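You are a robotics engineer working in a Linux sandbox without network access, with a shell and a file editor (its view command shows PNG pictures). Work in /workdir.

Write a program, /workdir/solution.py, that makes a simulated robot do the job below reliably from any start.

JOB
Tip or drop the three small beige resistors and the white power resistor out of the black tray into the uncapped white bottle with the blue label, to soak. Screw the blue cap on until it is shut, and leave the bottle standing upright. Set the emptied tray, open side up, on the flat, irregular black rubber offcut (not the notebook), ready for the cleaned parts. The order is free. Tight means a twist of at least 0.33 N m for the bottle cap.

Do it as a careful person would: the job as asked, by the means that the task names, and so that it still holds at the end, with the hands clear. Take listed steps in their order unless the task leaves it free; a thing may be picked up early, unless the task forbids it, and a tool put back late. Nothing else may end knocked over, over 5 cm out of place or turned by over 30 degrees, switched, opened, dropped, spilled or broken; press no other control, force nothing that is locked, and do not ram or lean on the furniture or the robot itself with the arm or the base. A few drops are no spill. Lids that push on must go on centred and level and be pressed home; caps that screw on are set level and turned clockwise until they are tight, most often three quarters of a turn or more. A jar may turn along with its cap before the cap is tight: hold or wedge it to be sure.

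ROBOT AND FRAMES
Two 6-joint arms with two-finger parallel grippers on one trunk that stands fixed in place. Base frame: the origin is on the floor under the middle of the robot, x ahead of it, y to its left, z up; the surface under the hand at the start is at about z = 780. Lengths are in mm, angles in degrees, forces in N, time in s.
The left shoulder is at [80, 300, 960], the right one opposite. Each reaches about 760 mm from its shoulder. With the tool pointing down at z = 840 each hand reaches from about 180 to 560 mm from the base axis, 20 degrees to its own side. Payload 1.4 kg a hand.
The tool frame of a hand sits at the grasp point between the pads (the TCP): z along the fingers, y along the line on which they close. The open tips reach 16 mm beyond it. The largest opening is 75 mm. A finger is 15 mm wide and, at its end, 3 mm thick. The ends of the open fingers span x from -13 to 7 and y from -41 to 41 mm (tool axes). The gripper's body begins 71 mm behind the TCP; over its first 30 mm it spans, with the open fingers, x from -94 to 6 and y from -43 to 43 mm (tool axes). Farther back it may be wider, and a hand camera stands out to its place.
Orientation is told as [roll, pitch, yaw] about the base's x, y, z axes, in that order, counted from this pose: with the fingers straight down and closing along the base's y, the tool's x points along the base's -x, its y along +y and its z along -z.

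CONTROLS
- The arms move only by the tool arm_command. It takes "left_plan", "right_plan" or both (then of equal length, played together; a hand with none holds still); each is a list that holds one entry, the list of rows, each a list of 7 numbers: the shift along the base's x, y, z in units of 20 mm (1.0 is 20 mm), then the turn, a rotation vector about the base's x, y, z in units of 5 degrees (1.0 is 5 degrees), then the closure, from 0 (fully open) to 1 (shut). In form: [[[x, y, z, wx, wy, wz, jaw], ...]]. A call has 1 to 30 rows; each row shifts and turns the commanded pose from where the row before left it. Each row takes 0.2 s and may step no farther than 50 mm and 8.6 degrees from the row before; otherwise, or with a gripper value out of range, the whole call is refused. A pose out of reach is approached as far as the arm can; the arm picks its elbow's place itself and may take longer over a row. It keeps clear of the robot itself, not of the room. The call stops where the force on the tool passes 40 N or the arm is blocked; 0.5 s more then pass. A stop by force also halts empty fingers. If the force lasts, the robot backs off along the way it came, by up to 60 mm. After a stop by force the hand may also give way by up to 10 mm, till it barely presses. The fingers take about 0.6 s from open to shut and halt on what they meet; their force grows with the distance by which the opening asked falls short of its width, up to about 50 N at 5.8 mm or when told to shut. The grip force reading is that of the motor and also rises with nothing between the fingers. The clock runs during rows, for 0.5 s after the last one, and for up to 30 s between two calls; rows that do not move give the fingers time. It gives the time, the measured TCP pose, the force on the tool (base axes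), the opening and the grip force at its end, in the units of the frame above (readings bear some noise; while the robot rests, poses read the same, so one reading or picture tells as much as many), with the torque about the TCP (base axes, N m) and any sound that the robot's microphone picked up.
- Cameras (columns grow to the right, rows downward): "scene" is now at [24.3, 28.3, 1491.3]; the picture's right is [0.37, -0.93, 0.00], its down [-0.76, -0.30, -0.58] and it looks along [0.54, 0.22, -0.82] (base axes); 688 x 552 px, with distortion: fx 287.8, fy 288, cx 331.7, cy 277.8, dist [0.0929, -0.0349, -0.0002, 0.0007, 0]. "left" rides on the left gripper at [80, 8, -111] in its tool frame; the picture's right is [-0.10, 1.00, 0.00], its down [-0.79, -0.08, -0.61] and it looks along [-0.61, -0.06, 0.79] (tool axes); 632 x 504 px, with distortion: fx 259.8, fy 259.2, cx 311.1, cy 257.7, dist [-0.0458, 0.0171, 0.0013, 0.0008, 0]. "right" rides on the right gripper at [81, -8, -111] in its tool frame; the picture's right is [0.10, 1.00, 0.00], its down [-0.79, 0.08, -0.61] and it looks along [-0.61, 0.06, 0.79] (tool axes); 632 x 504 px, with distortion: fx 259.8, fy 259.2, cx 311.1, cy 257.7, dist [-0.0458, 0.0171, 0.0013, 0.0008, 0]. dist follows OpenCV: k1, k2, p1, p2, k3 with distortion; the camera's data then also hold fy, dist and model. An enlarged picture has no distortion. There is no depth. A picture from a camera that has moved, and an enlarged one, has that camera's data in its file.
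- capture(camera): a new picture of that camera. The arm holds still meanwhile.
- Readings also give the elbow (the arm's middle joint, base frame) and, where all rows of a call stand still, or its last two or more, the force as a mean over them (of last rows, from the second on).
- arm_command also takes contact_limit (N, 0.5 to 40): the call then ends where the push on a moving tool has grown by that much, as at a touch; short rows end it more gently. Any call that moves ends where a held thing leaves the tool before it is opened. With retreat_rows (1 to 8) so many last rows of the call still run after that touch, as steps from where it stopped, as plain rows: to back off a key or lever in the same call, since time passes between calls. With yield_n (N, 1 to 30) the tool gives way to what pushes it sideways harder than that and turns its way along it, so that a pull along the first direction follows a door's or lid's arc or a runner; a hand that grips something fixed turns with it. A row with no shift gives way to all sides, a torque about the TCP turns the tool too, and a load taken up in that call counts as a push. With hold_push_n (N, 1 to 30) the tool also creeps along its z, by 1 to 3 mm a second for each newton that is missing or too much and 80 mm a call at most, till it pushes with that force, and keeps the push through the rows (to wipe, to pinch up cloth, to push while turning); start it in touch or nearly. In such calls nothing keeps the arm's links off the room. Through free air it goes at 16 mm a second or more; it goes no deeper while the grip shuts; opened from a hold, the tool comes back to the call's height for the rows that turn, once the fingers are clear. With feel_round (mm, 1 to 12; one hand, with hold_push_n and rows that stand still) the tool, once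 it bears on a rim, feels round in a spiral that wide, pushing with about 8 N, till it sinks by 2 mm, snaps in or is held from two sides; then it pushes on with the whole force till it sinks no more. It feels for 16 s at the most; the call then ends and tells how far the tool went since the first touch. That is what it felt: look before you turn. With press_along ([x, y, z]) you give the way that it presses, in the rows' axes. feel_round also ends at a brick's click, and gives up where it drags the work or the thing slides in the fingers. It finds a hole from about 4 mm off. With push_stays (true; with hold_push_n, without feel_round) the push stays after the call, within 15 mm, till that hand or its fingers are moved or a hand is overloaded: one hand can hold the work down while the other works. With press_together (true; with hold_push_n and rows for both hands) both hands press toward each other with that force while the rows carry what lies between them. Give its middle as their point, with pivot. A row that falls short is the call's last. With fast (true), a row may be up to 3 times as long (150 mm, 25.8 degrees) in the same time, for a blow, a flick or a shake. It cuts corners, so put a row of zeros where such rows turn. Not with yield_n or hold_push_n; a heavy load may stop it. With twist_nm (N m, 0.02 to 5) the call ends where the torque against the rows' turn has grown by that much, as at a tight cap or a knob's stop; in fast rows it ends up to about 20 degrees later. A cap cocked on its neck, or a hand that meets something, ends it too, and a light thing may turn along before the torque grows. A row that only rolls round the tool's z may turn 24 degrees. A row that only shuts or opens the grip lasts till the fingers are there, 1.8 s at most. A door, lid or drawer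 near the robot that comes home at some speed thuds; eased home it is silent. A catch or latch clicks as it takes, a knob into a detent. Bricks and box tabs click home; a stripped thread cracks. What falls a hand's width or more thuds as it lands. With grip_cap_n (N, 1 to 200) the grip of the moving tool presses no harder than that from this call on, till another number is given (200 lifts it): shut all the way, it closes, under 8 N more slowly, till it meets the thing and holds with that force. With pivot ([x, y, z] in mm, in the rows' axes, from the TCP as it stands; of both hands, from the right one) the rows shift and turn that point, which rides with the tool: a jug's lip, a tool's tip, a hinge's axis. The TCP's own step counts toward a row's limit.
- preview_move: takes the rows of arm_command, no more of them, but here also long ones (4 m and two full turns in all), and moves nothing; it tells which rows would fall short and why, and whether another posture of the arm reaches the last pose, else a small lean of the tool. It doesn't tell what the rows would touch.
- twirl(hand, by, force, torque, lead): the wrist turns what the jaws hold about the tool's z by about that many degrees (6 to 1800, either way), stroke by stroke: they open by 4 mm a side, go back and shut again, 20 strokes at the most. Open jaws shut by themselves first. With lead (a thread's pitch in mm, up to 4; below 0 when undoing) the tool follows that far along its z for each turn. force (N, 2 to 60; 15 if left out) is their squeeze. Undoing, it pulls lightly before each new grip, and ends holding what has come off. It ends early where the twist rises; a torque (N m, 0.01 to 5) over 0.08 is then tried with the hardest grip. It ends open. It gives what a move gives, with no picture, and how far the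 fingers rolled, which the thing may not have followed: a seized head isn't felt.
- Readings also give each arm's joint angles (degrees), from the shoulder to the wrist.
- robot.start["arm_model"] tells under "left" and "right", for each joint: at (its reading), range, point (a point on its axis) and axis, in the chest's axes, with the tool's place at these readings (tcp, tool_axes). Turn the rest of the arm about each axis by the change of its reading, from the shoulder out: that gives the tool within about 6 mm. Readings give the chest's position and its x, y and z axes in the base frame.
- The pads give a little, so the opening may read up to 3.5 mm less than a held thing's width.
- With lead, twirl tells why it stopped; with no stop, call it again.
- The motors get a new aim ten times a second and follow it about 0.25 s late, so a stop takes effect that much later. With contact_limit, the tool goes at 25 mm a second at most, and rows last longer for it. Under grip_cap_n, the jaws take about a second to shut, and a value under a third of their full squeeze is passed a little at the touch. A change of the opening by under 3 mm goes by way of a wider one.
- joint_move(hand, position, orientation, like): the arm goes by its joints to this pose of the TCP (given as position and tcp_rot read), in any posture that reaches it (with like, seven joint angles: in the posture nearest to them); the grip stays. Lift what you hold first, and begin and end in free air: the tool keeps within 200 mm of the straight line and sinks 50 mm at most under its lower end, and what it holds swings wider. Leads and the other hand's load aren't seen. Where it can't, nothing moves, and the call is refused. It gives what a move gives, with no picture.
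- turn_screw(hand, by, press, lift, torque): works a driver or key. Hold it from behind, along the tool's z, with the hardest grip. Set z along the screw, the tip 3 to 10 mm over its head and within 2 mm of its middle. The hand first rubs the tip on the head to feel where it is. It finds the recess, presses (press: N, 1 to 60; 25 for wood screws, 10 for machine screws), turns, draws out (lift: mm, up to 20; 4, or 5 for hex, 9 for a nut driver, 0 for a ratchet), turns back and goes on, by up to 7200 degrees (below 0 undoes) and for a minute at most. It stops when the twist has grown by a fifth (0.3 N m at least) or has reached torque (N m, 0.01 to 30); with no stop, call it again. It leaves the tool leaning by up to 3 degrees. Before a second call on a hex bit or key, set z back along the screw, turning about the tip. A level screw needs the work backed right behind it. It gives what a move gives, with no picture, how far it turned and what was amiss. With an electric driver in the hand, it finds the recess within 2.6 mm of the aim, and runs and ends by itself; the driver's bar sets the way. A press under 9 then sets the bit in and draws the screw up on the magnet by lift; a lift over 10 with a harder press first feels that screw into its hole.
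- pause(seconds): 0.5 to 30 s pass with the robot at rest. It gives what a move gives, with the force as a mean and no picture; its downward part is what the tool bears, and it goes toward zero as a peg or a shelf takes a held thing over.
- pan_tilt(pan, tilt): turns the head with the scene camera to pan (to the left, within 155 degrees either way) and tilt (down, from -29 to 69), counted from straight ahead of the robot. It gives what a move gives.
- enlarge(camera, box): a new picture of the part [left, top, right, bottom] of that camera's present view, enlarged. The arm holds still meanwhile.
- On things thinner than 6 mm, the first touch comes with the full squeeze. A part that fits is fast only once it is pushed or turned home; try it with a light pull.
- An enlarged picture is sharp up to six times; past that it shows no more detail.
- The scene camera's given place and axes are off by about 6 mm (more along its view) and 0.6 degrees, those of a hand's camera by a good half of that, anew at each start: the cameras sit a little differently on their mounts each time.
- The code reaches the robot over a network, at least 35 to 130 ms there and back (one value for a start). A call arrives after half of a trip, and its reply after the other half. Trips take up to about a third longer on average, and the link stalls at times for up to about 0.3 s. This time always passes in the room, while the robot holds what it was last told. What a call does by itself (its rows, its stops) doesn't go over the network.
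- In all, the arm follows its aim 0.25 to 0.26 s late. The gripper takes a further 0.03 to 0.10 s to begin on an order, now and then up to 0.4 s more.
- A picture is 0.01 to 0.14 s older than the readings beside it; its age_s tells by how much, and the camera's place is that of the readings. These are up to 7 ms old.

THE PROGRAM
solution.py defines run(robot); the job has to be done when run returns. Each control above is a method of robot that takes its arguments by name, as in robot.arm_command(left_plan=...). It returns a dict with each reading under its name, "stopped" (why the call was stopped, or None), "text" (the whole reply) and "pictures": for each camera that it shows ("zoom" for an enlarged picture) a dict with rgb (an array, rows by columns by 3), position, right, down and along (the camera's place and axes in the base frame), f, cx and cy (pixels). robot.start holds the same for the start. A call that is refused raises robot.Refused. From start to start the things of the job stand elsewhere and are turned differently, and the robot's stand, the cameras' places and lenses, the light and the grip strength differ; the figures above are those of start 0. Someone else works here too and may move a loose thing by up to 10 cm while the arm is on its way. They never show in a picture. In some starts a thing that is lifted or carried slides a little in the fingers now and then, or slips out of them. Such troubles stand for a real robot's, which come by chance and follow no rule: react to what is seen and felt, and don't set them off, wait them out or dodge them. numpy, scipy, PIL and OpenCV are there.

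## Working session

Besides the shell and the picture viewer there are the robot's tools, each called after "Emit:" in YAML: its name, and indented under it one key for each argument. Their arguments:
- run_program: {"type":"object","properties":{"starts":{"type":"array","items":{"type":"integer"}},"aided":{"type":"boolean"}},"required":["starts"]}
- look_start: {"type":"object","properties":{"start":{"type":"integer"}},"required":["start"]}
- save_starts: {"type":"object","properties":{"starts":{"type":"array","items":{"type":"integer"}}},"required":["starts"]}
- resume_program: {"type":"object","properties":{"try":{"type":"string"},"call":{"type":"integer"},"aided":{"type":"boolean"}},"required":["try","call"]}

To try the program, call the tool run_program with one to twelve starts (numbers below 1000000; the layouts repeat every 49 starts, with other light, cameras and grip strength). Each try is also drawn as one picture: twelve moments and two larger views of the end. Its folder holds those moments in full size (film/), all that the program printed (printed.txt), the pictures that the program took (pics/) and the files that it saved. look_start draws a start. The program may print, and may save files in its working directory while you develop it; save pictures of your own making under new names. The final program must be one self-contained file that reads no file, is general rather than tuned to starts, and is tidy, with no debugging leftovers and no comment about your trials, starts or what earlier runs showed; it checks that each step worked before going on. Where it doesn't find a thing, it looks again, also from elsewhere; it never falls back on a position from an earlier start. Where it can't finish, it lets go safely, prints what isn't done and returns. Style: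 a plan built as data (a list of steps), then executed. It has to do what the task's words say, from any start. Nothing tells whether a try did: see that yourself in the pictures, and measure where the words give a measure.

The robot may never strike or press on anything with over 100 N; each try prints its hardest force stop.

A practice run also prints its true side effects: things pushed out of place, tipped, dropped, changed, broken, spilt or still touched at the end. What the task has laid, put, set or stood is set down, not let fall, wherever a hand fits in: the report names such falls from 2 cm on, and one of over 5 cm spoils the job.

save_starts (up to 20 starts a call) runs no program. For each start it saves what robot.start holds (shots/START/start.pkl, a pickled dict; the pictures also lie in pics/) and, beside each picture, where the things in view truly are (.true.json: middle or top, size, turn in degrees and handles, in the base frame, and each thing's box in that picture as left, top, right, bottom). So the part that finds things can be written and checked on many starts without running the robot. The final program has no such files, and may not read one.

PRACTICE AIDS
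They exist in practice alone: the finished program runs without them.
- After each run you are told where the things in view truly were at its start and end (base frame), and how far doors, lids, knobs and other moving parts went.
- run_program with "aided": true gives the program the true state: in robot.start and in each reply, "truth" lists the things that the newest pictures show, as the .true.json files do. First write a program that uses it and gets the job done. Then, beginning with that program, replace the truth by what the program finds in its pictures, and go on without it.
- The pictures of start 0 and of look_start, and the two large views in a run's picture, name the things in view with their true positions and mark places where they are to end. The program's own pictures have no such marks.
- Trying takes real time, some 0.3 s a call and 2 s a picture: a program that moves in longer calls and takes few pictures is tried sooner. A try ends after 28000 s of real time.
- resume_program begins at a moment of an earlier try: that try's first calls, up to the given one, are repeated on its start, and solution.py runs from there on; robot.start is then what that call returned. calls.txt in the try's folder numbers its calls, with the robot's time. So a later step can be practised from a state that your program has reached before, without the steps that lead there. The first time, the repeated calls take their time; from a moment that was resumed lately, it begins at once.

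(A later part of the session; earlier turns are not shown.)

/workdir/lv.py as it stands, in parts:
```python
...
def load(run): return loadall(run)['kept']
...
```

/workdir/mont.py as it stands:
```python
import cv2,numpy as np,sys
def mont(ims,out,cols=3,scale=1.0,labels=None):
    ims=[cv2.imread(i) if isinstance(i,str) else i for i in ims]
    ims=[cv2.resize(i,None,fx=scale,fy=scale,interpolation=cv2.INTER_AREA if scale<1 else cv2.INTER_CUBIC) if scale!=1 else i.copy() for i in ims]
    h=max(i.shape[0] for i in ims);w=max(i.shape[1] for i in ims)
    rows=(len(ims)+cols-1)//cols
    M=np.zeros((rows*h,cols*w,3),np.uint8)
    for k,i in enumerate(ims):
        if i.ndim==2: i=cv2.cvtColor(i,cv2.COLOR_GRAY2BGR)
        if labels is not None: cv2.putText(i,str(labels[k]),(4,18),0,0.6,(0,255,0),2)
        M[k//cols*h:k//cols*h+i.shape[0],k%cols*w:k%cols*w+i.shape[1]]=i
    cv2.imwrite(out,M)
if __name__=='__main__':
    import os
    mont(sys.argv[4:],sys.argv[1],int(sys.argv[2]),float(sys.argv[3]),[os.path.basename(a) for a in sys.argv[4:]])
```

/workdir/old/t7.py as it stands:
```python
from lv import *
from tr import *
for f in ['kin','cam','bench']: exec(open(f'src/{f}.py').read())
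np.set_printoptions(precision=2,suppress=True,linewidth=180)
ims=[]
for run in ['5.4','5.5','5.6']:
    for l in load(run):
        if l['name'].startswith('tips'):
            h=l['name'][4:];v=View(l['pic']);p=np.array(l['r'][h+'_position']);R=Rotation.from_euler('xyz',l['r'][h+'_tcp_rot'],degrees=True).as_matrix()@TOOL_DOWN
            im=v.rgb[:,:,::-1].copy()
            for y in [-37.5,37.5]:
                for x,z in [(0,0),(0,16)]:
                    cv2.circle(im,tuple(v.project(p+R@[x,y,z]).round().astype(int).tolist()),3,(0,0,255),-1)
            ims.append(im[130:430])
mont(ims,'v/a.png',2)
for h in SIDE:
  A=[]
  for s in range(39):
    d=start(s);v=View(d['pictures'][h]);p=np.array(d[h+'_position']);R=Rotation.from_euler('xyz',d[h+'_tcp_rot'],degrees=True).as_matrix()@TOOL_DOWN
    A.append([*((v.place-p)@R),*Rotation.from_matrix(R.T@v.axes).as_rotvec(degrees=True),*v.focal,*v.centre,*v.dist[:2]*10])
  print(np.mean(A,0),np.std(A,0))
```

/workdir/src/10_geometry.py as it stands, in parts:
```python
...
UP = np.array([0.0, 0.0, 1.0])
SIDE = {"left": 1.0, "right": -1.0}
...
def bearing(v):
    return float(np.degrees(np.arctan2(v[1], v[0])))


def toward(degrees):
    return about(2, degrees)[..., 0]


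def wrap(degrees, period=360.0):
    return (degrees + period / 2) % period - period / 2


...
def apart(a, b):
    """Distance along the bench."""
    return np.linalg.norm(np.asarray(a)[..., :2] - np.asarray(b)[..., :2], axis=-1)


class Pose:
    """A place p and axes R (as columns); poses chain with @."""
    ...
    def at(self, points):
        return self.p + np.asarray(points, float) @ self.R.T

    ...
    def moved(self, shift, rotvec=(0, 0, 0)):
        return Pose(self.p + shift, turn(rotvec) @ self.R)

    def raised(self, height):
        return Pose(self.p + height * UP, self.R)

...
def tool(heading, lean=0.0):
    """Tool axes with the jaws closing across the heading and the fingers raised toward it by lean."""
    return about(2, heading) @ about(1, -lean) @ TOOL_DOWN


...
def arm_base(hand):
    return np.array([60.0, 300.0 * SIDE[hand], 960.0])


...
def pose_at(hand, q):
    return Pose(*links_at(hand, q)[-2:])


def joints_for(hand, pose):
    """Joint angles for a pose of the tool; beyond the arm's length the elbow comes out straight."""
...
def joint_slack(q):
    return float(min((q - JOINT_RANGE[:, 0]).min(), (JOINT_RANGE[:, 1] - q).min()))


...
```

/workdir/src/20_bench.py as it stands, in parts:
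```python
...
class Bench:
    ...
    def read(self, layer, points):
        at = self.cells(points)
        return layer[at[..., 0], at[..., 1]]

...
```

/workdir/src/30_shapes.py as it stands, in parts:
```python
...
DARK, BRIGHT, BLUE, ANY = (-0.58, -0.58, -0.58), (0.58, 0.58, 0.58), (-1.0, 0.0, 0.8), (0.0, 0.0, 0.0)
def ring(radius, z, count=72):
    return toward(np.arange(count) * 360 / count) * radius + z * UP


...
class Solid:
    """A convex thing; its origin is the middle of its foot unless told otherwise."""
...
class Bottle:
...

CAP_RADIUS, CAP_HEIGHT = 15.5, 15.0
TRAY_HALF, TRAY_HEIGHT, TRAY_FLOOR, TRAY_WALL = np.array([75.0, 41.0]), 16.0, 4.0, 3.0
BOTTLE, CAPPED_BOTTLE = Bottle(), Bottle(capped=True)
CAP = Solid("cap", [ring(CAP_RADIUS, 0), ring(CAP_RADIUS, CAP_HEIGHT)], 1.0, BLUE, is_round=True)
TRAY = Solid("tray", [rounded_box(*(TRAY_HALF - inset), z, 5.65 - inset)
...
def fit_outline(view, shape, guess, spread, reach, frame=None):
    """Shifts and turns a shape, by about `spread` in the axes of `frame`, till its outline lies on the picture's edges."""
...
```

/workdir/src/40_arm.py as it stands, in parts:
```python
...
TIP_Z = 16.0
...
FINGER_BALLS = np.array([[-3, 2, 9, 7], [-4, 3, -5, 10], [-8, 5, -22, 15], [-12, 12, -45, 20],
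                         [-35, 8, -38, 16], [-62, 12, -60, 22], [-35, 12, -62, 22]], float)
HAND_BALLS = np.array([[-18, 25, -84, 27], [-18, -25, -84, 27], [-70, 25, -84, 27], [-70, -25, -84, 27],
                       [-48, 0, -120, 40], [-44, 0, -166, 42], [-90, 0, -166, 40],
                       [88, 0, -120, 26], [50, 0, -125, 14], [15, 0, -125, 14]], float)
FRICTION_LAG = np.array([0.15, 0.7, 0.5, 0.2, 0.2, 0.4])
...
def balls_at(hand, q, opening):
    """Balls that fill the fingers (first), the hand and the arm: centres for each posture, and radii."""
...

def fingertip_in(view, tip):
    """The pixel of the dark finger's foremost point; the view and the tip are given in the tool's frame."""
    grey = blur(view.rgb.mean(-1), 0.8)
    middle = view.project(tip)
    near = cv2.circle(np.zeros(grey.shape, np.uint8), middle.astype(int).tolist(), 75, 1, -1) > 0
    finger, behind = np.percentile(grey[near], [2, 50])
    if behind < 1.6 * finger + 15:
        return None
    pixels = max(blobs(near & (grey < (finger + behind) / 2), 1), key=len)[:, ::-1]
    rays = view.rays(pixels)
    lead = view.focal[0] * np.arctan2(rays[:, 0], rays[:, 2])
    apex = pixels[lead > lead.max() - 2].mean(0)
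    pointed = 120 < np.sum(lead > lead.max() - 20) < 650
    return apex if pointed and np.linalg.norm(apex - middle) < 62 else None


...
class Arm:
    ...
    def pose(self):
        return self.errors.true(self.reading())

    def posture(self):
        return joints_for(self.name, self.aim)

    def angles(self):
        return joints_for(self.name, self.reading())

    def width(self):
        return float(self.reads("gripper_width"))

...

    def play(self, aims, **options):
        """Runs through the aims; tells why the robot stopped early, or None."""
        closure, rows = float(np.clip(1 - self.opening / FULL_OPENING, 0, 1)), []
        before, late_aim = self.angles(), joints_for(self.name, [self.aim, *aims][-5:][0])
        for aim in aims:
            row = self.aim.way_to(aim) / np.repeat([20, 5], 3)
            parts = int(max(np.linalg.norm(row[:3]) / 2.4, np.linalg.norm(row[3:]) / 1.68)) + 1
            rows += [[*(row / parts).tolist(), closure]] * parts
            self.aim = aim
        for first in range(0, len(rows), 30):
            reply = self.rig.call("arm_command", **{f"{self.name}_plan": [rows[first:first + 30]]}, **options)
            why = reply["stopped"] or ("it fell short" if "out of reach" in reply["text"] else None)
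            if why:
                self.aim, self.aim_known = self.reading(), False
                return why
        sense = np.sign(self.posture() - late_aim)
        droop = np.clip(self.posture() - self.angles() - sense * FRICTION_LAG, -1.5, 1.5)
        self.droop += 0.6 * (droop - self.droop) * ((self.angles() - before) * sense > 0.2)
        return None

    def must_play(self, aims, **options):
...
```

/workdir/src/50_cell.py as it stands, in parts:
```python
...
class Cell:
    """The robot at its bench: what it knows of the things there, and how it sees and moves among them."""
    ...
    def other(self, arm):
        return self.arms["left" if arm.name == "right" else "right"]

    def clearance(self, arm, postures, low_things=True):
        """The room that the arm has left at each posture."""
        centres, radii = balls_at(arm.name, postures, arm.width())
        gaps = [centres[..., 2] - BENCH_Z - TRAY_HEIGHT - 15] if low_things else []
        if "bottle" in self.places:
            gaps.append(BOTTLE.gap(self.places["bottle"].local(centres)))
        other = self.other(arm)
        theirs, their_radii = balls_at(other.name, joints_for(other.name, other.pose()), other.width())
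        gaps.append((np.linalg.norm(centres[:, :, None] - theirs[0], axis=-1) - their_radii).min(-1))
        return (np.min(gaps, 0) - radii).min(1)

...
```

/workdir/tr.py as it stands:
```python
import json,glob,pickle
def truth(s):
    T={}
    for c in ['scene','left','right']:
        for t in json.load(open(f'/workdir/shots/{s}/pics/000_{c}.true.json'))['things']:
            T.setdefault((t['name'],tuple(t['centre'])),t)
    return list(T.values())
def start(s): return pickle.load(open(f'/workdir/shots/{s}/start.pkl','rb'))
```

```bash
cd /workdir && python lv.py 11 && grep -v "go \|settle\|match" runs/011_start37/say.txt | cut -c1-220 | tail -70; cat t7.py
```

```text
0:scene 1:map 2:map 3:map 4:map 5:map 6:map 7:map 8:scene 9:tray 10:tray 11:scene 12:bottle 13:bottle 14:scene 15:cap 16:tips 17:tips 18:wide 19:wide 20:wide 21:tips 22:tips 23:wide 24:wide 25:wide 26:wide 27:cap 28:wide 29:cap 30:held 31:wide 32:bottle 33:wide 34:bottle 35:held 36:head 37:wide 38:seat 39:capped 40:capped 41:capped 42:capped 43:scene 44:head 45:wide 46:bottle
[51]    route left 0 -51.87 [ 35.7  29.9  62.4  73.4 106.8  40.2]
[54]    fix left [0.2 0.5 0.5 0.6 0.3 0.1]
[54]    route left 0 -57.85 [ -4.5  32.1  59.1  75.2  72.4 -44.5]
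[57]    fix left [-0.1 -4.3 -2.4 -0.2 -0.3  0. ]
[57]    route left 0 -88.48 [-4.5  0.  85.  60.  90.   0. ]
[59] best (30.58925372701817, <[468.8 152.3 798. ] x[0.0, 1.0, 0.0] z[0.0, 0.0, -1.0]>, 0, 270)
[59]    route left 0 -3.0 [ 23.3  48.4  66.8  69.4  90.4 -67.3]
[62]    fix left [-1.4  3.   1.2  0.2  0.3  0.3]
[63]    examine left cap [ 0.3 -1.2 -0.9 -0.  -0.  -0. ] 0.98
[67]    fix left [-0.7  0.3  0.2  0.   0.1 -0. ]
[68]    examine left cap [-0.1 -0.5 -1.   0.  -0.   0. ] 0.93
[77] gripped cap 29.7 35.9 [-0.7  0.  -0.2  0.2  0.3  0.1]
[80]    in hand 29.7 [-0.8  0.2 17.7] [ 1.1  0.2 -0.5  0.  -1.9 -0. ] 1.0
[80]    route left 10 -3.0 [  22.8   13.5   90.2   79.5   92.  -108.1]
[83]    fix left [ 2.7 -0.9  2.3 -0.2  0.2  0.1]
[84]    examine left bottle [ 0.5 -1.2  0.2 -0.2  0.1 -0. ] 0.76
[89]    fix left [-0.3  0.1  0.3  0.  -0.1 -0.1]
[90] bottle [-0.1  0.5  0.1  0.2 -0.  -0. ] 0.92
[91]    in hand 29.7 [-0.8  0.2 17.6] [ 0.   0.  -0.1  0.  -1.  -0. ] 0.85
[91] COMPARE true [0. 0. 7.] true-seen [0.6 0.3 2.1]
[91]    TRUTH [('alcohol', [382.0, 211.0, 852.0], 95.0, 0), ('bottle ', [382.0, 211.0, 939.0], -130.0, 2)]
[92] z 0 [-0.1  0.  -1.7  0.4  0.  -0.2] [ 2.9 -0.3  0.2]
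[92] COMPARE true [0. 0. 4.] true-seen [-0.1  0.1  2.3]
[92]    TRUTH [('alcohol', [382.0, 211.0, 852.0], 95.0, 0), ('bottle ', [382.0, 211.0, 936.0], -130.0, 2)]
[93] z -4 [ 0.3  0.8  5.1 -0.   0.1 -0.3] [1.6 0.1 0.4]
[93] COMPARE true [ 0. -1. -3.] true-seen [ 0.2 -0.2  2.1]
[93]    TRUTH [('alcohol', [382.0, 211.0, 852.0], 95.0, 0), ('bottle ', [382.0, 210.0, 929.0], -129.0, 3)]
[94] z -8 [-0.3 -0.2  7.4 -0.1 -0.1  0. ] [ 0.1 -1.4  3.1]
[94] COMPARE true [ 0. -1. -5.] true-seen [-0.3 -1.2  2.4]
[94]    TRUTH [('alcohol', [382.0, 211.0, 852.0], 95.0, 0), ('bottle ', [382.0, 210.0, 927.0], -130.0, 3)]
[95] z -12 [-0.1  0.1 10.3  0.2 -0.1  0.2] [ 0.6 -0.9  2.6]
[95] COMPARE true [ 0. -1. -9.] true-seen [-0.1 -0.8  1.3]
[95]    TRUTH [('alcohol', [382.0, 210.0, 853.0], 94.0, 1), ('bottle ', [382.0, 209.0, 924.0], -130.0, 1)]
[98]    TRUTH [('alcohol', [383.0, 212.0, 852.0], 94.0, 0), ('bottle ', [383.0, 212.0, 924.0], -130.0, 0)]
[101]    fix left [-0.4 -1.9 -0.2  0.   0.  -0.2]
[102]    TRUTH [('alcohol', [383.0, 212.0, 852.0], 94.0, 0), ('bottle ', [383.0, 212.0, 924.0], -130.0, 0)]
[102]    route left 0 -3.0 [23.4  0.  85.  60.  90.   0. ]
[104]    route right 0 -1.82 [ 58.4  24.1 127.9 -45.6  90.9   2.1]
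[109] side [-0.6  2.6 -0.7  0.   0.1  0. ] 0.92
[115] side [ 0.6  0.3  0.8 -0.2 -0.   0. ] 0.84
[119] side [ 0.1 -0.  -0.9  0.1  0.   0. ] 0.86
[123] side [-0.3  0.3 -0.1  0.   0.1  0. ] 0.88
[125]    TRUTH [('alcohol', [382.0, 212.0, 852.0], 94.0, 0), ('bottle ', [382.0, 212.0, 924.0], -130.0, 0)]
[126] held 61.6
[126]    TRUTH [('alcohol', [382.0, 212.0, 852.0], 94.0, 0), ('bottle ', [382.0, 212.0, 924.0], -130.0, 0)]
[128] hs [-180 -170 -160 -150 -140 -130 -120 -110 -100  -90  -80  -70  -60  -50  -40  -30  -20  -10    0   10   20   30   40   50   60   70   80   90  100  110  120  130  140  150  160  170]
[128] slack [-46. -34. -23. -12.  -1.   9.  12.  11.  11.  10.  10.   9.   8.   8.   7.   7.   7.   7.   7.   8.   8.   9.  10.  10.  11.  12.  12.  13.  11.   0. -11. -22. -33. -44. -56. -57.]
[128] room [-22. -18. -20. -24. -25. -22. -21. -24. -24. -19. -17. -22. -25. -24. -20. -18. -18. -15. -11. -10.  -8.  -5.  -1.  -5.  -6.  -1.  -2.  -5.  -7. -10. -14. -16. -17. -18. -23. -25.]
[128]    route left 0 -3.0 [ 7.6 15.4 91.6 76.3 89.8 96.9]
[131]    fix left [3.  2.3 1.8 0.1 0.3 0.2]
[132]    examine left bottle [ 0.2  1.1  0.  -0.   0.  -0. ] 0.17
[133] SCREW
[140] grip 29.4 52.0 [-0.09, -0.1, 0.0]
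[141]   T [-0.04, -0.05, 0.09] [-0.01, 0.01, 0.02] lag -5.0
[141]    TRUTH [('alcohol', [382.0, 213.0, 853.0], 94.0, 0), ('bottle ', [382.0, 213.0, 924.0], -141.0, 0)]
[142]   >> arm_command None ['left hand out of reach, approached as far as the arm can: row 3 (row 3: the arm would meet the other arm; short by 1.0 mm and 4.0 degrees)']
[142] Traceback (most recent call last):
  File "solution.py", line 1346, in run
    try: _run(Logged(robot))
         ~~~~^^^^^^^^^^^^^^^
  File "solution.py", line 1307, in run
    arm.go(S(h,-1),step=15); note('  T',arm.reads('torque').tolist(),hold.reads('torque').tolist(),'lag',(arm.posture()-arm.angles())[5]); tnote('bottle')
    ~~~~~~^^^^^^^^^^^^^^^^^
  File "solution.py", line 859, in go
    self.must_play(self.aims_for([start.part_way(pose, share) for share in eased(count, 3)]), **options)
    ~~~~~~~~~~~~~~^^^^^^^^^^^^^^^^^^^^^^^^^^^^^^^^^^^^^^^^^^^^^^^^^^^^^^^^^^^^^^^^^^^^^^^^^^^^^^^^^^^^^^
  File "solution.py", line 841, in must_play
    raise Failed(f"the {self.name} hand was stopped: {why}")
<run_path>.Failed: the left hand was stopped: it fell short

from lv import *
from scipy.sparse import lil_matrix
V=[]
for run in ['8','10.16','7.0','7.16']:
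    D=loadall(run);T={t['name']:t for t in D['truth']};held=None
    for l in D['kept']:
        if l['name']=='held': held=l['fit']
        v=l.get('view');tie=None
        if l['name']=='bottle' and l['support']>.5:
            f=fit_outline(v,BOTTLE,l['fit'],[5,5,5,1,1,.01],2)
            tr=D['log'][l['call']-1][2]['truth']; r=[t for t in tr if 'resistor' in t['name'] and t['centre'][2]>900]
            if r: tie=((l2:=v.pose@mount.inverse()).at(held.p),np.array(r[0]['centre'])-[*T['alcohol bottle']['centre'][:2],780])
        elif l['name'] in('alcohol bottle','topz','sidez'):
            f=max([fit_outline(v,BOTTLE,Pose([*T['alcohol bottle']['centre'][:2],780]+np.random.default_rng(k).normal(size=3)*8),[10,10,8,1,1,.01],10) for k in range(12)],key=lambda f:f.support)
            f=fit_outline(v,BOTTLE,f.pose,[5,5,5,1,1,.01],2)
            if f.support<.65: continue
        else:
            if l['name']=='held': mount=v.pose
            continue
        e,n,fo,st,m=fit_outline.last; ok=(st>9)&(abs(m)<2.5)
        rad=np.linalg.norm(e.points[:,:2],axis=1)
        ty=np.where(e.colour[:,0]==-1,np.where(e.points[:,2]<75,2,3),np.where(e.colour[:,0]<0,4,np.where(e.points[:,2]>128.3,1,0)))
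        V.append(dict(v=v,P=f.pose,px=fo[ok],ty=ty[ok],tie=tie,n=run+l['name']))
print(len(V))
def dist(px,pts):
    h=pts[cv2.convexHull(pts.astype(np.float32),returnPoints=False)[:,0]];d=unit(np.roll(h,-1,0)-h);n=d[:,::-1]*[1,-1]
    return ((px[:,None]-h)*n).sum(-1).max(1)
names='r0 R z1 r2 z2 r3 z3 z4 N M b0 b1 RL'.split()
x0=np.array([27.25,31,99.5,30.5,103,29.5,107.25,128.25,13,11.5,68.75,87,31])
def res1(x,u,d):
    r0,R,z1,r2,z2,r3,z3,z4,N,M,b0,b1,RL=x;v=d['v'];P=d['P'].moved(u[:3],[*u[3:],0]);px,ty=d['px'],d['ty'];o=np.zeros(len(px))
    pr=lambda L:v.project(P.at(np.vstack([RING*r+[0,0,z] for r,z in L])))
    o[ty==0]=dist(px[ty==0],pr([(r0,0),(R,3),(R,z1),(r2,z2),(r3,z3),(N,z4)]))
    o[ty==1]=dist(px[ty==1],pr([(N,z4),(N,145)]));o[ty==4]=dist(px[ty==4],pr([(M,145)]))
    e=P.local(v.pose.p)
    for k,b in((2,b0),(3,b1)):
        if (ty==k).any():
            c=RING*RL+[0,0,b]; fr=((e-c)*RING).sum(1)>0; q=v.project(P.at(c)); t=unit(np.roll(q,-1,0)-q)[fr]; q=((q+np.roll(q,-1,0))/2)[fr]
            i=np.linalg.norm(px[ty==k][:,None]-q,axis=-1).argmin(1); w=px[ty==k]-q[i]; o[ty==k]=w[:,0]*t[i,1]-w[:,1]*t[i,0]
    ex=np.zeros(3) if d['tie'] is None else (P.local(d['tie'][0])@about(2,-P.yaw)-d['tie'][1])*TIE
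    return np.r_[o/np.sqrt(np.sqrt(1+(o/.4)**2))*.7,ex,np.degrees(P.R[:2,2])/(.4 if d['tie'] else .8)]
RING=ring(1,0,120)
for TIE in [0.001,1.5]:
  sz=[len(d['px'])+5 for d in V];J=lil_matrix((sum(sz)+13,13+5*len(V)));J[:,:13]=1;a=0
  for i,s in enumerate(sz): J[a:a+s,13+5*i:18+5*i]=1;a+=s
  f=least_squares(lambda z:np.concatenate([res1(x0+z[:13],z[13+5*i:18+5*i],d) for i,d in enumerate(V)]+[z[:13]*.3]),np.zeros(13+5*len(V)),jac_sparsity=J,max_nfev=25,x_scale='jac',tr_options=dict(atol=1e-10,btol=1e-10,maxiter=3000))
  x=x0+f.x[:13];print(f.cost,dict(zip(names,x.round(2).tolist())))
  for i,d in list(enumerate(V))[::3]:
    r=res1(x,f.x[13+5*i:18+5*i],d);print(d['n'],r[:-5].std().round(2),r[-5:-2]/TIE@about(2,54),r[-2:]*.4)
```

```bash
cd /workdir && python lv.py 11 3 0.75 15 27 29 30 38 42
```

```text
(no output)
```

View /workdir/v/a.png

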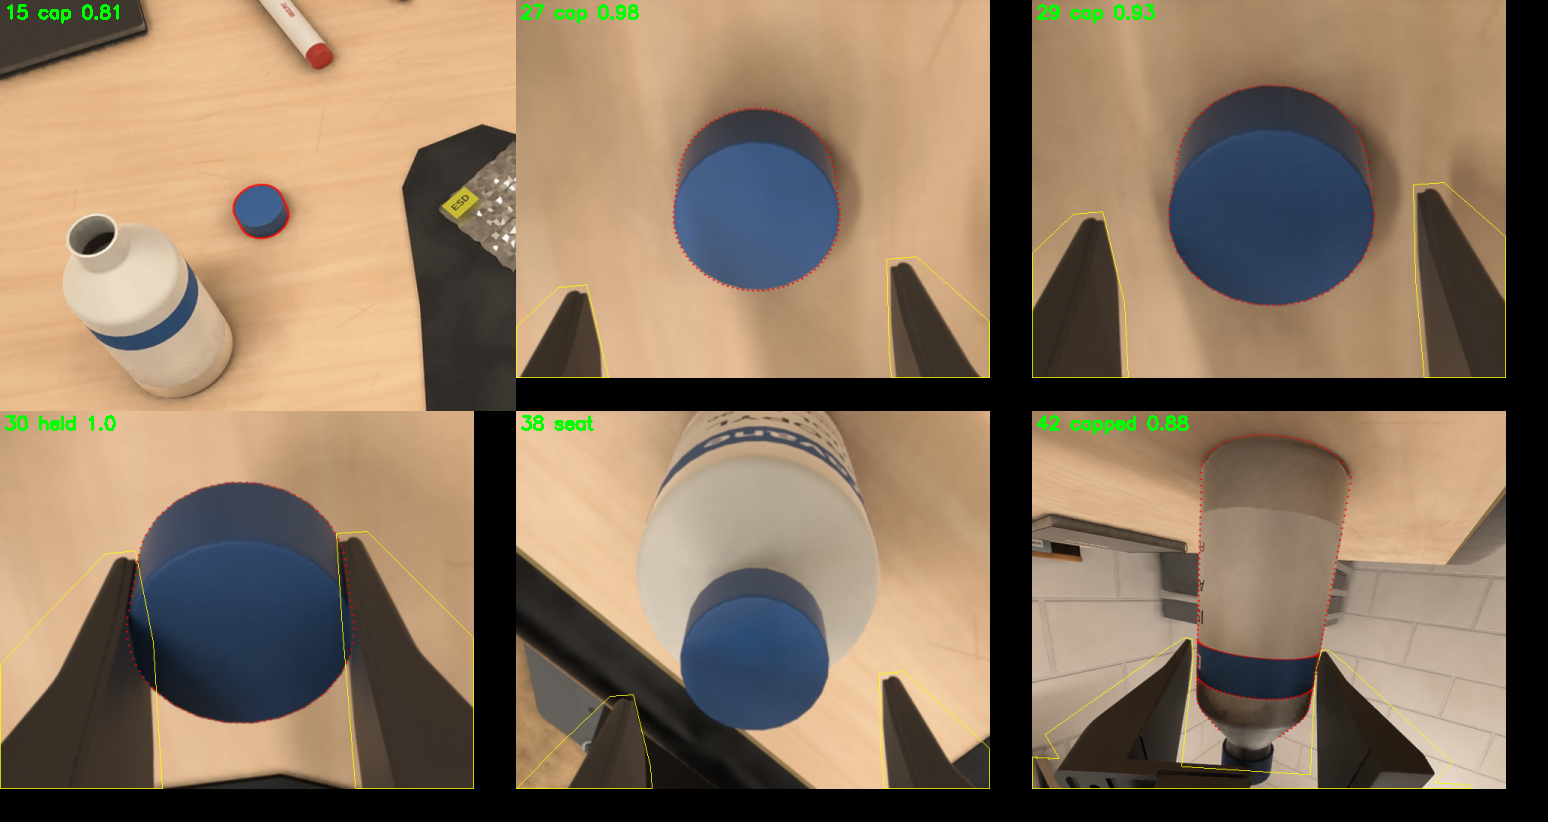

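```bash
cd /workdir && cat > t9.py <<'E'
from lv import *
L=load('11')
for R,H,c in [(15.5,15,0),(15.3,15,.5),(15.3,14.6,.5),(15.3,14.6,.3),(15.25,14.5,.4),(15.35,14.6,.6),(15.3,15.3,.5)]:
    S=Solid("cap", [ring(R, 0), ring(R, H-c), ring(R-c,H)], 1.0, BLUE, is_round=True)
    out=[]
    for k in (15,27,29,30,35):
        f=fit_outline(L[k]['view'],S,L[k]['fit'],[5,5,8 if k>15 else .1,.2,.2 if k<30 else 3,0],2); e,n,fo,st,m=fit_outline.last
        out.append((f.pose.p.round(1).tolist(),round(float(np.median(abs(m))),2)))
    print(R,H,c,out)
E
python t9.py
```

```text
15.5 15 0 [([469.1, 150.3, 780.0], 0.8), ([468.9, 148.1, 777.0], 0.25), ([468.9, 148.3, 777.6], 0.31), ([-0.8, 0.2, 17.7], 0.26), ([-0.8, 0.2, 17.6], 0.3)]
15.3 15 0.5 [([468.8, 150.3, 780.0], 0.14), ([469.1, 149.6, 780.1], 0.23), ([469.1, 149.7, 780.2], 0.31), ([0.5, 0.4, 15.4], 0.22), ([0.5, 0.4, 15.3], 0.31)]
15.3 14.6 0.5 [([469.0, 150.4, 780.0], 0.12), ([469.1, 149.9, 781.0], 0.22), ([469.1, 150.0, 781.0], 0.33), ([0.9, 0.4, 14.6], 0.27), ([0.8, 0.4, 14.5], 0.34)]
15.3 14.6 0.3 [([468.9, 150.3, 780.0], 0.07), ([469.1, 149.7, 780.6], 0.21), ([469.1, 149.8, 780.6], 0.33), ([0.7, 0.4, 15.0], 0.25), ([0.7, 0.4, 14.9], 0.31)]
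15.25 14.5 0.4 [([468.9, 150.4, 780.0], 0.19), ([469.1, 150.1, 781.5], 0.24), ([469.2, 150.3, 781.4], 0.31), ([1.1, 0.4, 14.3], 0.25), ([1.1, 0.4, 14.2], 0.34)]
15.35 14.6 0.6 [([469.0, 150.4, 780.0], 0.09), ([469.1, 149.7, 780.7], 0.26), ([469.1, 149.9, 780.8], 0.37), ([0.7, 0.4, 14.7], 0.24), ([0.7, 0.4, 14.7], 0.35)]
15.3 15.3 0.5 [([468.7, 150.3, 780.0], 0.28), ([469.0, 149.3, 779.5], 0.25), ([469.1, 149.4, 779.5], 0.31), ([0.3, 0.3, 16.0], 0.24), ([0.3, 0.3, 15.9], 0.26)]
```

```bash
cd /workdir && python - <<'E'
import re
def sub(f,a,b,c=1):
    s=open(f).read(); assert a in s,(f,a); open(f,'w').write(s.replace(a,b,c))
sub('src/30_shapes.py','CAP_RADIUS, CAP_HEIGHT = 15.5, 15.0','CAP_RADIUS, CAP_HEIGHT = 15.35, 14.7')
sub('src/30_shapes.py','CAP = Solid("cap", [ring(CAP_RADIUS, 0), ring(CAP_RADIUS, CAP_HEIGHT)], 1.0, BLUE, is_round=True)',
'CAP = Solid("cap", [ring(CAP_RADIUS, 0), ring(CAP_RADIUS, CAP_HEIGHT - 0.5), ring(CAP_RADIUS - 0.5, CAP_HEIGHT)],\n            1.0, BLUE, is_round=True)')
sub('src/40_arm.py','[88, 0, -120, 26]','[87, 0, -120, 19]')
sub('src/40_arm.py','''    def play(self, aims, **options):
        """Runs through the aims; tells why the robot stopped early, or None."""''','''    def play(self, aims, in_touch=False, **options):
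        """Runs through the aims; tells why the robot stopped early, or None. Free moves show how the joints droop."""''')
sub('src/40_arm.py','''        droop = np.clip(self.posture() - self.angles() - sense * FRICTION_LAG, -1.5, 1.5)
        self.droop += 0.6 * (droop - self.droop) * ((self.angles() - before) * sense > 0.2)
        return None
''','''        moved = ((self.angles() - before) * sense > 0.2) & (not in_touch)
        if moved.any() and not self.aim_known:
            self.aim, self.aim_known = pose_at(self.name, self.angles() + self.droop + moved * sense * FRICTION_LAG), True
        droop = np.clip(self.posture() - self.angles() - sense * FRICTION_LAG, -1.5, 1.5)
        self.droop += 0.6 * (droop - self.droop) * moved
        return None
''')
sub('src/50_cell.py','''        other = self.other(arm)
        theirs, their_radii = balls_at(other.name, joints_for(other.name, other.pose()), other.width())
        gaps.append((np.linalg.norm(centres[:, :, None] - theirs[0], axis=-1) - their_radii).min(-1))
        return''','''        other = self.other(arm)
        gaps.append(gap_to_arm(centres, other.name, other.pose(), other.width()))
        return''')
sub('src/40_arm.py','''def fingertip_in(''','''def gap_to_arm(points, hand, pose, opening):
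    centres, radii = balls_at(hand, joints_for(hand, pose), opening)
    return (np.linalg.norm(points[..., None, :] - centres[0], axis=-1) - radii).min(-1)


def fingertip_in(''')
E
cat > src/70_cap.py <<'E'
# ---------------------------------------------------------------- the cap

CAP_SEAT = Bottle.HEIGHT - 8.5  # height of the cap's foot when it lies loose on the thread
CAP_OPENING = 46.0
STROKE = 70
Stance = namedtuple("Stance", "holder hold_heading turner lean first_heading")


def pinch(point, heading, lean, depth):
    """The tool's pose with its pads centred on an upright line and their lowest corner this deep below a point of it."""
    R = tool(heading, lean)
    along = TIP_Z - (depth + 7.5 * R[2, 0]) / -R[2, 2]
    return Pose(point - R @ [-2.5, 0, along], R)


def body_grip(bottle, heading, back=0.0):
    return Pose(bottle.p + (97 + 0.3 * back) * UP - (7 + back) * toward(heading), tool(heading, 78))


def cap_grip(cap, heading, lean):
    return pinch(cap.p, heading, lean, 1.0)


def screwing_stance(cell, bottle):
    """Which hand holds the bottle and which turns the cap, from where; with the margin that this leaves."""
    best, headings = (-np.inf, None), np.arange(0, 360, 10)
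    for holder in cell.arms.values():
        turner = cell.other(holder)
        for lean in (15, 25, 35, 45):
            grips = [cap_grip(bottle.raised(CAP_SEAT), heading, lean) for heading in headings]
            slack = np.array([turner.slack(grip, grip.raised(25)) for grip in grips])
            centres, radii = balls_at(turner.name, [joints_for(turner.name, grip) for grip in grips], CAP_OPENING)
            for heading in bearing(bottle.p - arm_base(holder.name)) + np.arange(-45, 46, 7.5):
                hold = body_grip(bottle, heading)
                room = (gap_to_arm(centres, holder.name, hold, 2 * Bottle.RADIUS) - radii).min(1)
                margin = np.minimum(np.minimum(slack, holder.slack(hold, body_grip(bottle, heading, 80))), room + 3)
                margin = np.min([np.roll(margin, k) for k in range(STROKE // 10 + 1)], 0)
                if margin.max() > best[0]:
                    best = margin.max(), Stance(holder, heading, turner, lean, headings[margin.argmax()])
    return best


E
cat > t10.py <<'E'
from lv import *
from tr import *
class R: pass
for s in range(39):
    r=R(); r.start=start(s); c=Cell(r); T={t['name']:t for t in truth(s)}
    if 'alcohol bottle' not in T: print(s,'?'); continue
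    b=Pose([*T['alcohol bottle']['centre'][:2],780]); t=time.time(); m,st=screwing_stance(c,b)
    print(s,b.p[:2],[int(apart(b.p,arm_base(h))) for h in SIDE],round(m,1),st.holder.name,round(wrap(st.hold_heading-bearing(b.p-arm_base(st.holder.name)))),st.lean,round(wrap(st.first_heading-bearing(b.p-arm_base(st.turner.name)))),round(time.time()-t,2))
E
python t10.py
```

```text
0 [513. 228.] [458, 695] 2.3 right 45 15 -1 0.27
1 [584.   4.] [601, 605] -8.2 left -45 15 0 0.26
2 [326. 219.] [278, 583] 10.3 right 45 25 -23 0.23
3 [461. 228.] [407, 663] 7.2 right 45 45 -10 0.23
4 [431. 299.] [371, 704] 5.2 right 38 15 -40 0.23
5 [470. 182.] [426, 632] 5.9 right 45 25 -14 0.25
6 [276. 206.] [235, 550] 11.1 right 45 35 -6 0.24
7 [516. 175.] [472, 658] 2.2 right 45 45 -5 0.23
8 [430. 293.] [370, 698] 6.4 right 45 35 -19 0.24
9 [410. 141.] [384, 563] 9.5 right 45 25 -16 0.23
10 [ 513. -100.] [604, 495] 1.3 left -45 15 36 0.23
11 [360. 195.] [317, 578] 10.6 right 45 25 -21 0.23
12 [504.  89.] [491, 590] 3.7 right 45 45 -5 0.23
13 [428. 276.] [368, 683] 7.5 right 45 35 -16 0.25
14 [503. 191.] [456, 661] 3.6 right 45 45 -6 0.25
15 [415. 262.] [357, 664] 8.3 right 45 25 -24 0.25
16 [443. 219.] [391, 645] 7.6 right 45 25 -18 0.23
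17 [453. 166.] [415, 609] 8.6 right 45 35 -11 0.23
18 [442. 198.] [395, 627] 7.6 right 45 35 -15 0.23
19 [571. -42.] [614, 572] -8.2 left -45 15 3 0.23
20 [441. -82.] [539, 438] 8.0 left -45 45 70 0.23
21 [408. 233.] [354, 636] 9.1 right 45 25 -19 0.23
22 [431. 158.] [397, 589] 8.8 right 45 35 -9 0.23
23 [419. -26.] [484, 451] 8.8 left -45 35 73 0.23
24 [441. 240.] [385, 660] 8.0 right 45 45 -11 0.23
25 [381. 161.] [349, 561] 10.0 right 45 25 -17 0.23
26 [422. 154.] [390, 580] 8.8 right 45 35 -8 0.23
27 [433. 187.] [389, 613] 8.8 right 45 35 -13 0.22
28 [458. 302.] [398, 721] 4.6 right 38 15 -30 0.22
29 [536. 261.] [477, 735] 1.9 right -15 15 15 0.23
30 [490. 270.] [431, 714] 3.4 right 38 15 -16 0.31
31 [548. 302.] [488, 774] -8.2 left -45 15 -21 0.23
32 [384. 145.] [359, 550] 10.5 right 45 35 -14 0.25
33 [481. 389.] [430, 807] -8.2 left -45 15 -29 0.24
34 [540. 287.] [480, 758] 1.9 right -8 15 22 0.22
35 [382. 150.] [355, 553] 10.6 right 45 35 -15 0.23
36 [500. 184.] [455, 654] 3.7 right 45 15 -5 0.23
37 [382. 211.] [334, 603] 9.5 right 45 25 -25 0.22
38 [386. 137.] [364, 545] 10.3 right 45 35 -13 0.23
```

```bash
cd /workdir && sed -i 's/    return pinch(cap.p, heading, lean, 1.0)/    return pinch(cap.p + CAP_HEIGHT \/ 2 * UP, heading, lean, 10.0)/' src/70_cap.py && cat > t11.py <<'E'
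from lv import *
b=Pose([430,200,780])
names=['f0','f1','f2','f3','f4','f5','f6']*2+['b0','b1','b2','b3','m','w','w2','cam','s1','s2']+['a']*5
for hl,hz in((78,97),(74,97),(82,99)):
  hold=Pose(b.p+hz*UP-7*toward(80),tool(80,hl))
  hc,hr=balls_at('right',joints_for('right',hold),62)
  for lean in (0,15,25,35,45):
    out=[]
    for rel in range(0,181,20):
        g=cap_grip(b.raised(CAP_SEAT),80-rel,lean)
        F=FINGER_BALLS+[0,21,0,0];B=np.vstack([F,F*[1,-1,1,1],HAND_BALLS]);c=g.at(B[:,:3]);r=B[:,3]
        d=np.linalg.norm(c[:,None]-hc[0],axis=-1)-r[:,None]-hr; i,j=np.unravel_index(d.argmin(),d.shape); out.append(f"{rel}:{d.min():.0f}{names[i]}/{names[j]}")
    print(hl,lean,' '.join(out))
print('holder slack by radius/heading')
for r in range(400,801,50):
    print(r,[round(min(joint_slack(joints_for('right',body_grip(Pose([60+r*.6,-300+r*.8,780]),53+h,k))) for k in (0,80))) for h in range(-60,61,15)])
print('turner')
for lean in (15,25,35,45,55):
  for r in range(250,651,50):
    print(lean,r,[round(min(joint_slack(joints_for('left',cap_grip(Pose([60+r,300,780+CAP_SEAT+k]),h,lean))) for k in (0,25))) for h in range(0,121,15)])
E
python t11.py
```

```text
78 0 0:18f0/f4 20:11f0/f4 40:6f3/f5 60:0f3/f5 80:-3f4/f5 100:-8f4/f5 120:-16f5/b3 140:-18f5/b3 160:-18f5/b2 180:-17f5/b3
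78 15 0:-19cam/w2 20:2cam/w2 40:2f3/f5 60:1f3/b3 80:3f3/b3 100:1f3/b2 120:1f5/b3 140:3f4/b2 160:1f5/b2 180:6f5/b3
78 25 0:-43cam/w2 20:-7cam/w2 40:-1f3/b3 60:-1f3/b3 80:-2f3/b2 100:-0f3/b2 120:1f3/f5 140:8f0/f4 160:11f0/f4 180:16f4/f5
78 35 0:-37cam/w2 20:-5f3/f5 40:-7f3/b3 60:-5f3/b2 80:-7f3/b2 100:-5f3/f5 120:1f3/f5 140:8f0/f4 160:11f0/f4 180:17f0/f4
78 45 0:-55cam/w 20:-13f3/b3 40:-12b1/b2 60:-13f3/b2 80:-12f3/f5 100:-9f3/f5 120:2f3/f5 140:8f0/f4 160:11f0/f4 180:17f0/f4
74 0 0:7cam/w2 20:8f1/f4 40:-0f3/f5 60:-5f3/f5 80:-9f4/f5 100:-12f4/f5 120:-22f5/b3 140:-24f5/b3 160:-22f5/b2 180:-24f5/b3
74 15 0:-32cam/w2 20:-7cam/w2 40:-3f3/f5 60:-6f3/b3 80:-4f3/b3 100:-6f3/b2 120:-6f5/b3 140:-4f4/b2 160:-6f5/b2 180:-1f5/b3
74 25 0:-50cam/w2 20:-10cam/w2 40:-8f3/b3 60:-7f3/b3 80:-8f3/b2 100:-7f3/b2 120:-4f3/f5 140:2f4/b2 160:5f4/f5 180:10f4/f5
74 35 0:-46cam/w 20:-11f3/b3 40:-14f3/b3 60:-11f3/b2 80:-14f3/b2 100:-11f3/f5 120:-5f3/f5 140:6f0/f4 160:8f0/f4 180:14f0/f4
74 45 0:-48cam/w 20:-19f3/b3 40:-18b1/b2 60:-19f3/b2 80:-17f3/f5 100:-15f3/f5 120:-4f3/f5 140:6f0/f4 160:8f0/f4 180:15f0/f4
82 0 0:20f0/f4 20:14f0/f4 40:10f1/f4 60:5f3/f5 80:2f4/f5 100:-4f4/f5 120:-11f5/b3 140:-14f5/b3 160:-13f5/b2 180:-12f5/b3
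82 15 0:-8cam/w2 20:11f3/f5 40:6f3/f5 60:7f3/b3 80:8f3/b3 100:7f3/b2 120:6f3/f5 140:9f4/b2 160:6f5/b2 180:11f4/f5
82 25 0:-33cam/w2 20:-2cam/w2 40:4f3/f5 60:5f3/b3 80:4f3/b2 100:4f3/f5 120:6f3/f5 140:10f0/f4 160:13f0/f4 180:19f0/f4
82 35 0:-42cam/w2 20:-3cam/w2 40:-1f3/b3 60:1f3/b2 80:-0f3/b2 100:-1f3/f5 120:6f3/f5 140:10f0/f4 160:13f0/f4 180:20f0/f4
82 45 0:-49cam/w 20:-7f3/f5 40:-7b1/b2 60:-7f3/b2 80:-9f3/f5 100:-5f3/f5 120:7f3/f5 140:10f0/f4 160:14f0/f4 180:20f0/f4
holder slack by radius/heading
400 [-2, 13, 14, 2, -2, 2, 14, 13, -1]
450 [10, 16, 24, 13, 8, 12, 23, 16, 10]
500 [10, 19, 34, 24, 20, 23, 34, 19, 10]
550 [11, 22, 40, 31, 28, 31, 40, 22, 11]
600 [12, 24, 42, 36, 33, 36, 42, 24, 12]
650 [2, 26, 44, 42, 39, 42, 44, 26, 6]
700 [-8, 11, 37, 48, 46, 48, 38, 12, -8]
750 [-8, -8, -8, 16, 23, 17, -8, -8, -8]
800 [-8, -8, -8, -8, -8, -8, -8, -8, -8]
turner
15 250 [32, 31, 29, 27, 24, 20, 16, 11, -4]
15 300 [32, 32, 30, 28, 24, 20, 16, 12, -4]
15 350 [31, 31, 29, 26, 23, 18, 14, 10, -4]
15 400 [28, 27, 25, 22, 18, 14, 9, 4, -3]
15 450 [21, 20, 18, 15, 11, 5, 0, -6, -12]
15 500 [0, -2, -8, -8, -8, -11, -15, -19, -22]
15 550 [-8, -8, -8, -8, -8, -9, -13, -17, -20]
15 600 [-8, -8, -8, -8, -8, -8, -11, -15, -18]
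15 650 [-8, -8, -8, -8, -8, -8, -9, -13, -17]
25 250 [41, 40, 37, 32, 27, 20, 14, 3, -11]
25 300 [43, 42, 39, 35, 28, 21, 14, 5, -10]
25 350 [44, 43, 40, 35, 28, 20, 12, 4, -10]
25 400 [42, 41, 38, 32, 25, 16, 7, -2, -10]
25 450 [39, 37, 34, 28, 19, 9, -3, -16, -30]
25 500 [32, 30, 26, 18, 7, -10, -16, -22, -27]
25 550 [-8, -8, -8, -8, -8, -8, -14, -20, -25]
25 600 [-8, -8, -8, -8, -8, -8, -12, -18, -23]
25 650 [-8, -8, -8, -8, -8, -8, -10, -17, -22]
35 250 [33, 34, 37, 37, 28, 19, 9, -6, -19]
35 300 [41, 42, 45, 42, 32, 21, 10, -3, -18]
35 350 [50, 51, 51, 43, 33, 20, 8, -3, -16]
35 400 [57, 56, 51, 42, 31, 18, 4, -10, -23]
35 450 [55, 54, 48, 39, 27, 12, -6, -29, -35]
35 500 [51, 49, 43, 33, 19, -5, -19, -27, -33]
35 550 [39, 37, 29, 13, -8, -8, -16, -24, -31]
35 600 [-8, -8, -8, -8, -8, -8, -14, -23, -29]
35 650 [-8, -8, -8, -8, -8, -8, -12, -21, -28]
45 250 [24, 25, 29, 36, 29, 16, 0, -15, -27]
45 300 [31, 32, 36, 43, 35, 19, 4, -12, -25]
45 350 [39, 40, 45, 51, 37, 20, 3, -11, -24]
45 400 [49, 51, 55, 52, 37, 18, -1, -20, -44]
45 450 [61, 62, 63, 52, 35, 13, -12, -35, -42]
45 500 [69, 67, 60, 48, 29, 2, -22, -32, -40]
45 550 [59, 57, 50, 37, 9, -8, -19, -30, -38]
45 600 [38, 35, 25, -8, -8, -8, -17, -28, -36]
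45 650 [-8, -8, -8, -8, -8, -8, -15, -26, -35]
55 250 [15, 16, 22, 30, 28, 6, -12, -25, -35]
55 300 [20, 22, 27, 36, 34, 14, -7, -22, -33]
55 350 [28, 30, 35, 41, 34, 17, -4, -21, -35]
55 400 [38, 39, 45, 43, 35, 17, -9, -32, -52]
55 450 [49, 50, 56, 44, 36, 13, -21, -42, -49]
55 500 [61, 63, 57, 45, 36, 4, -27, -40, -48]
55 550 [75, 72, 58, 46, 29, -8, -24, -37, -46]
55 600 [58, 55, 47, 29, -8, -8, -22, -36, -45]
55 650 [36, 32, 17, -8, -8, -8, -19, -34, -43]
```

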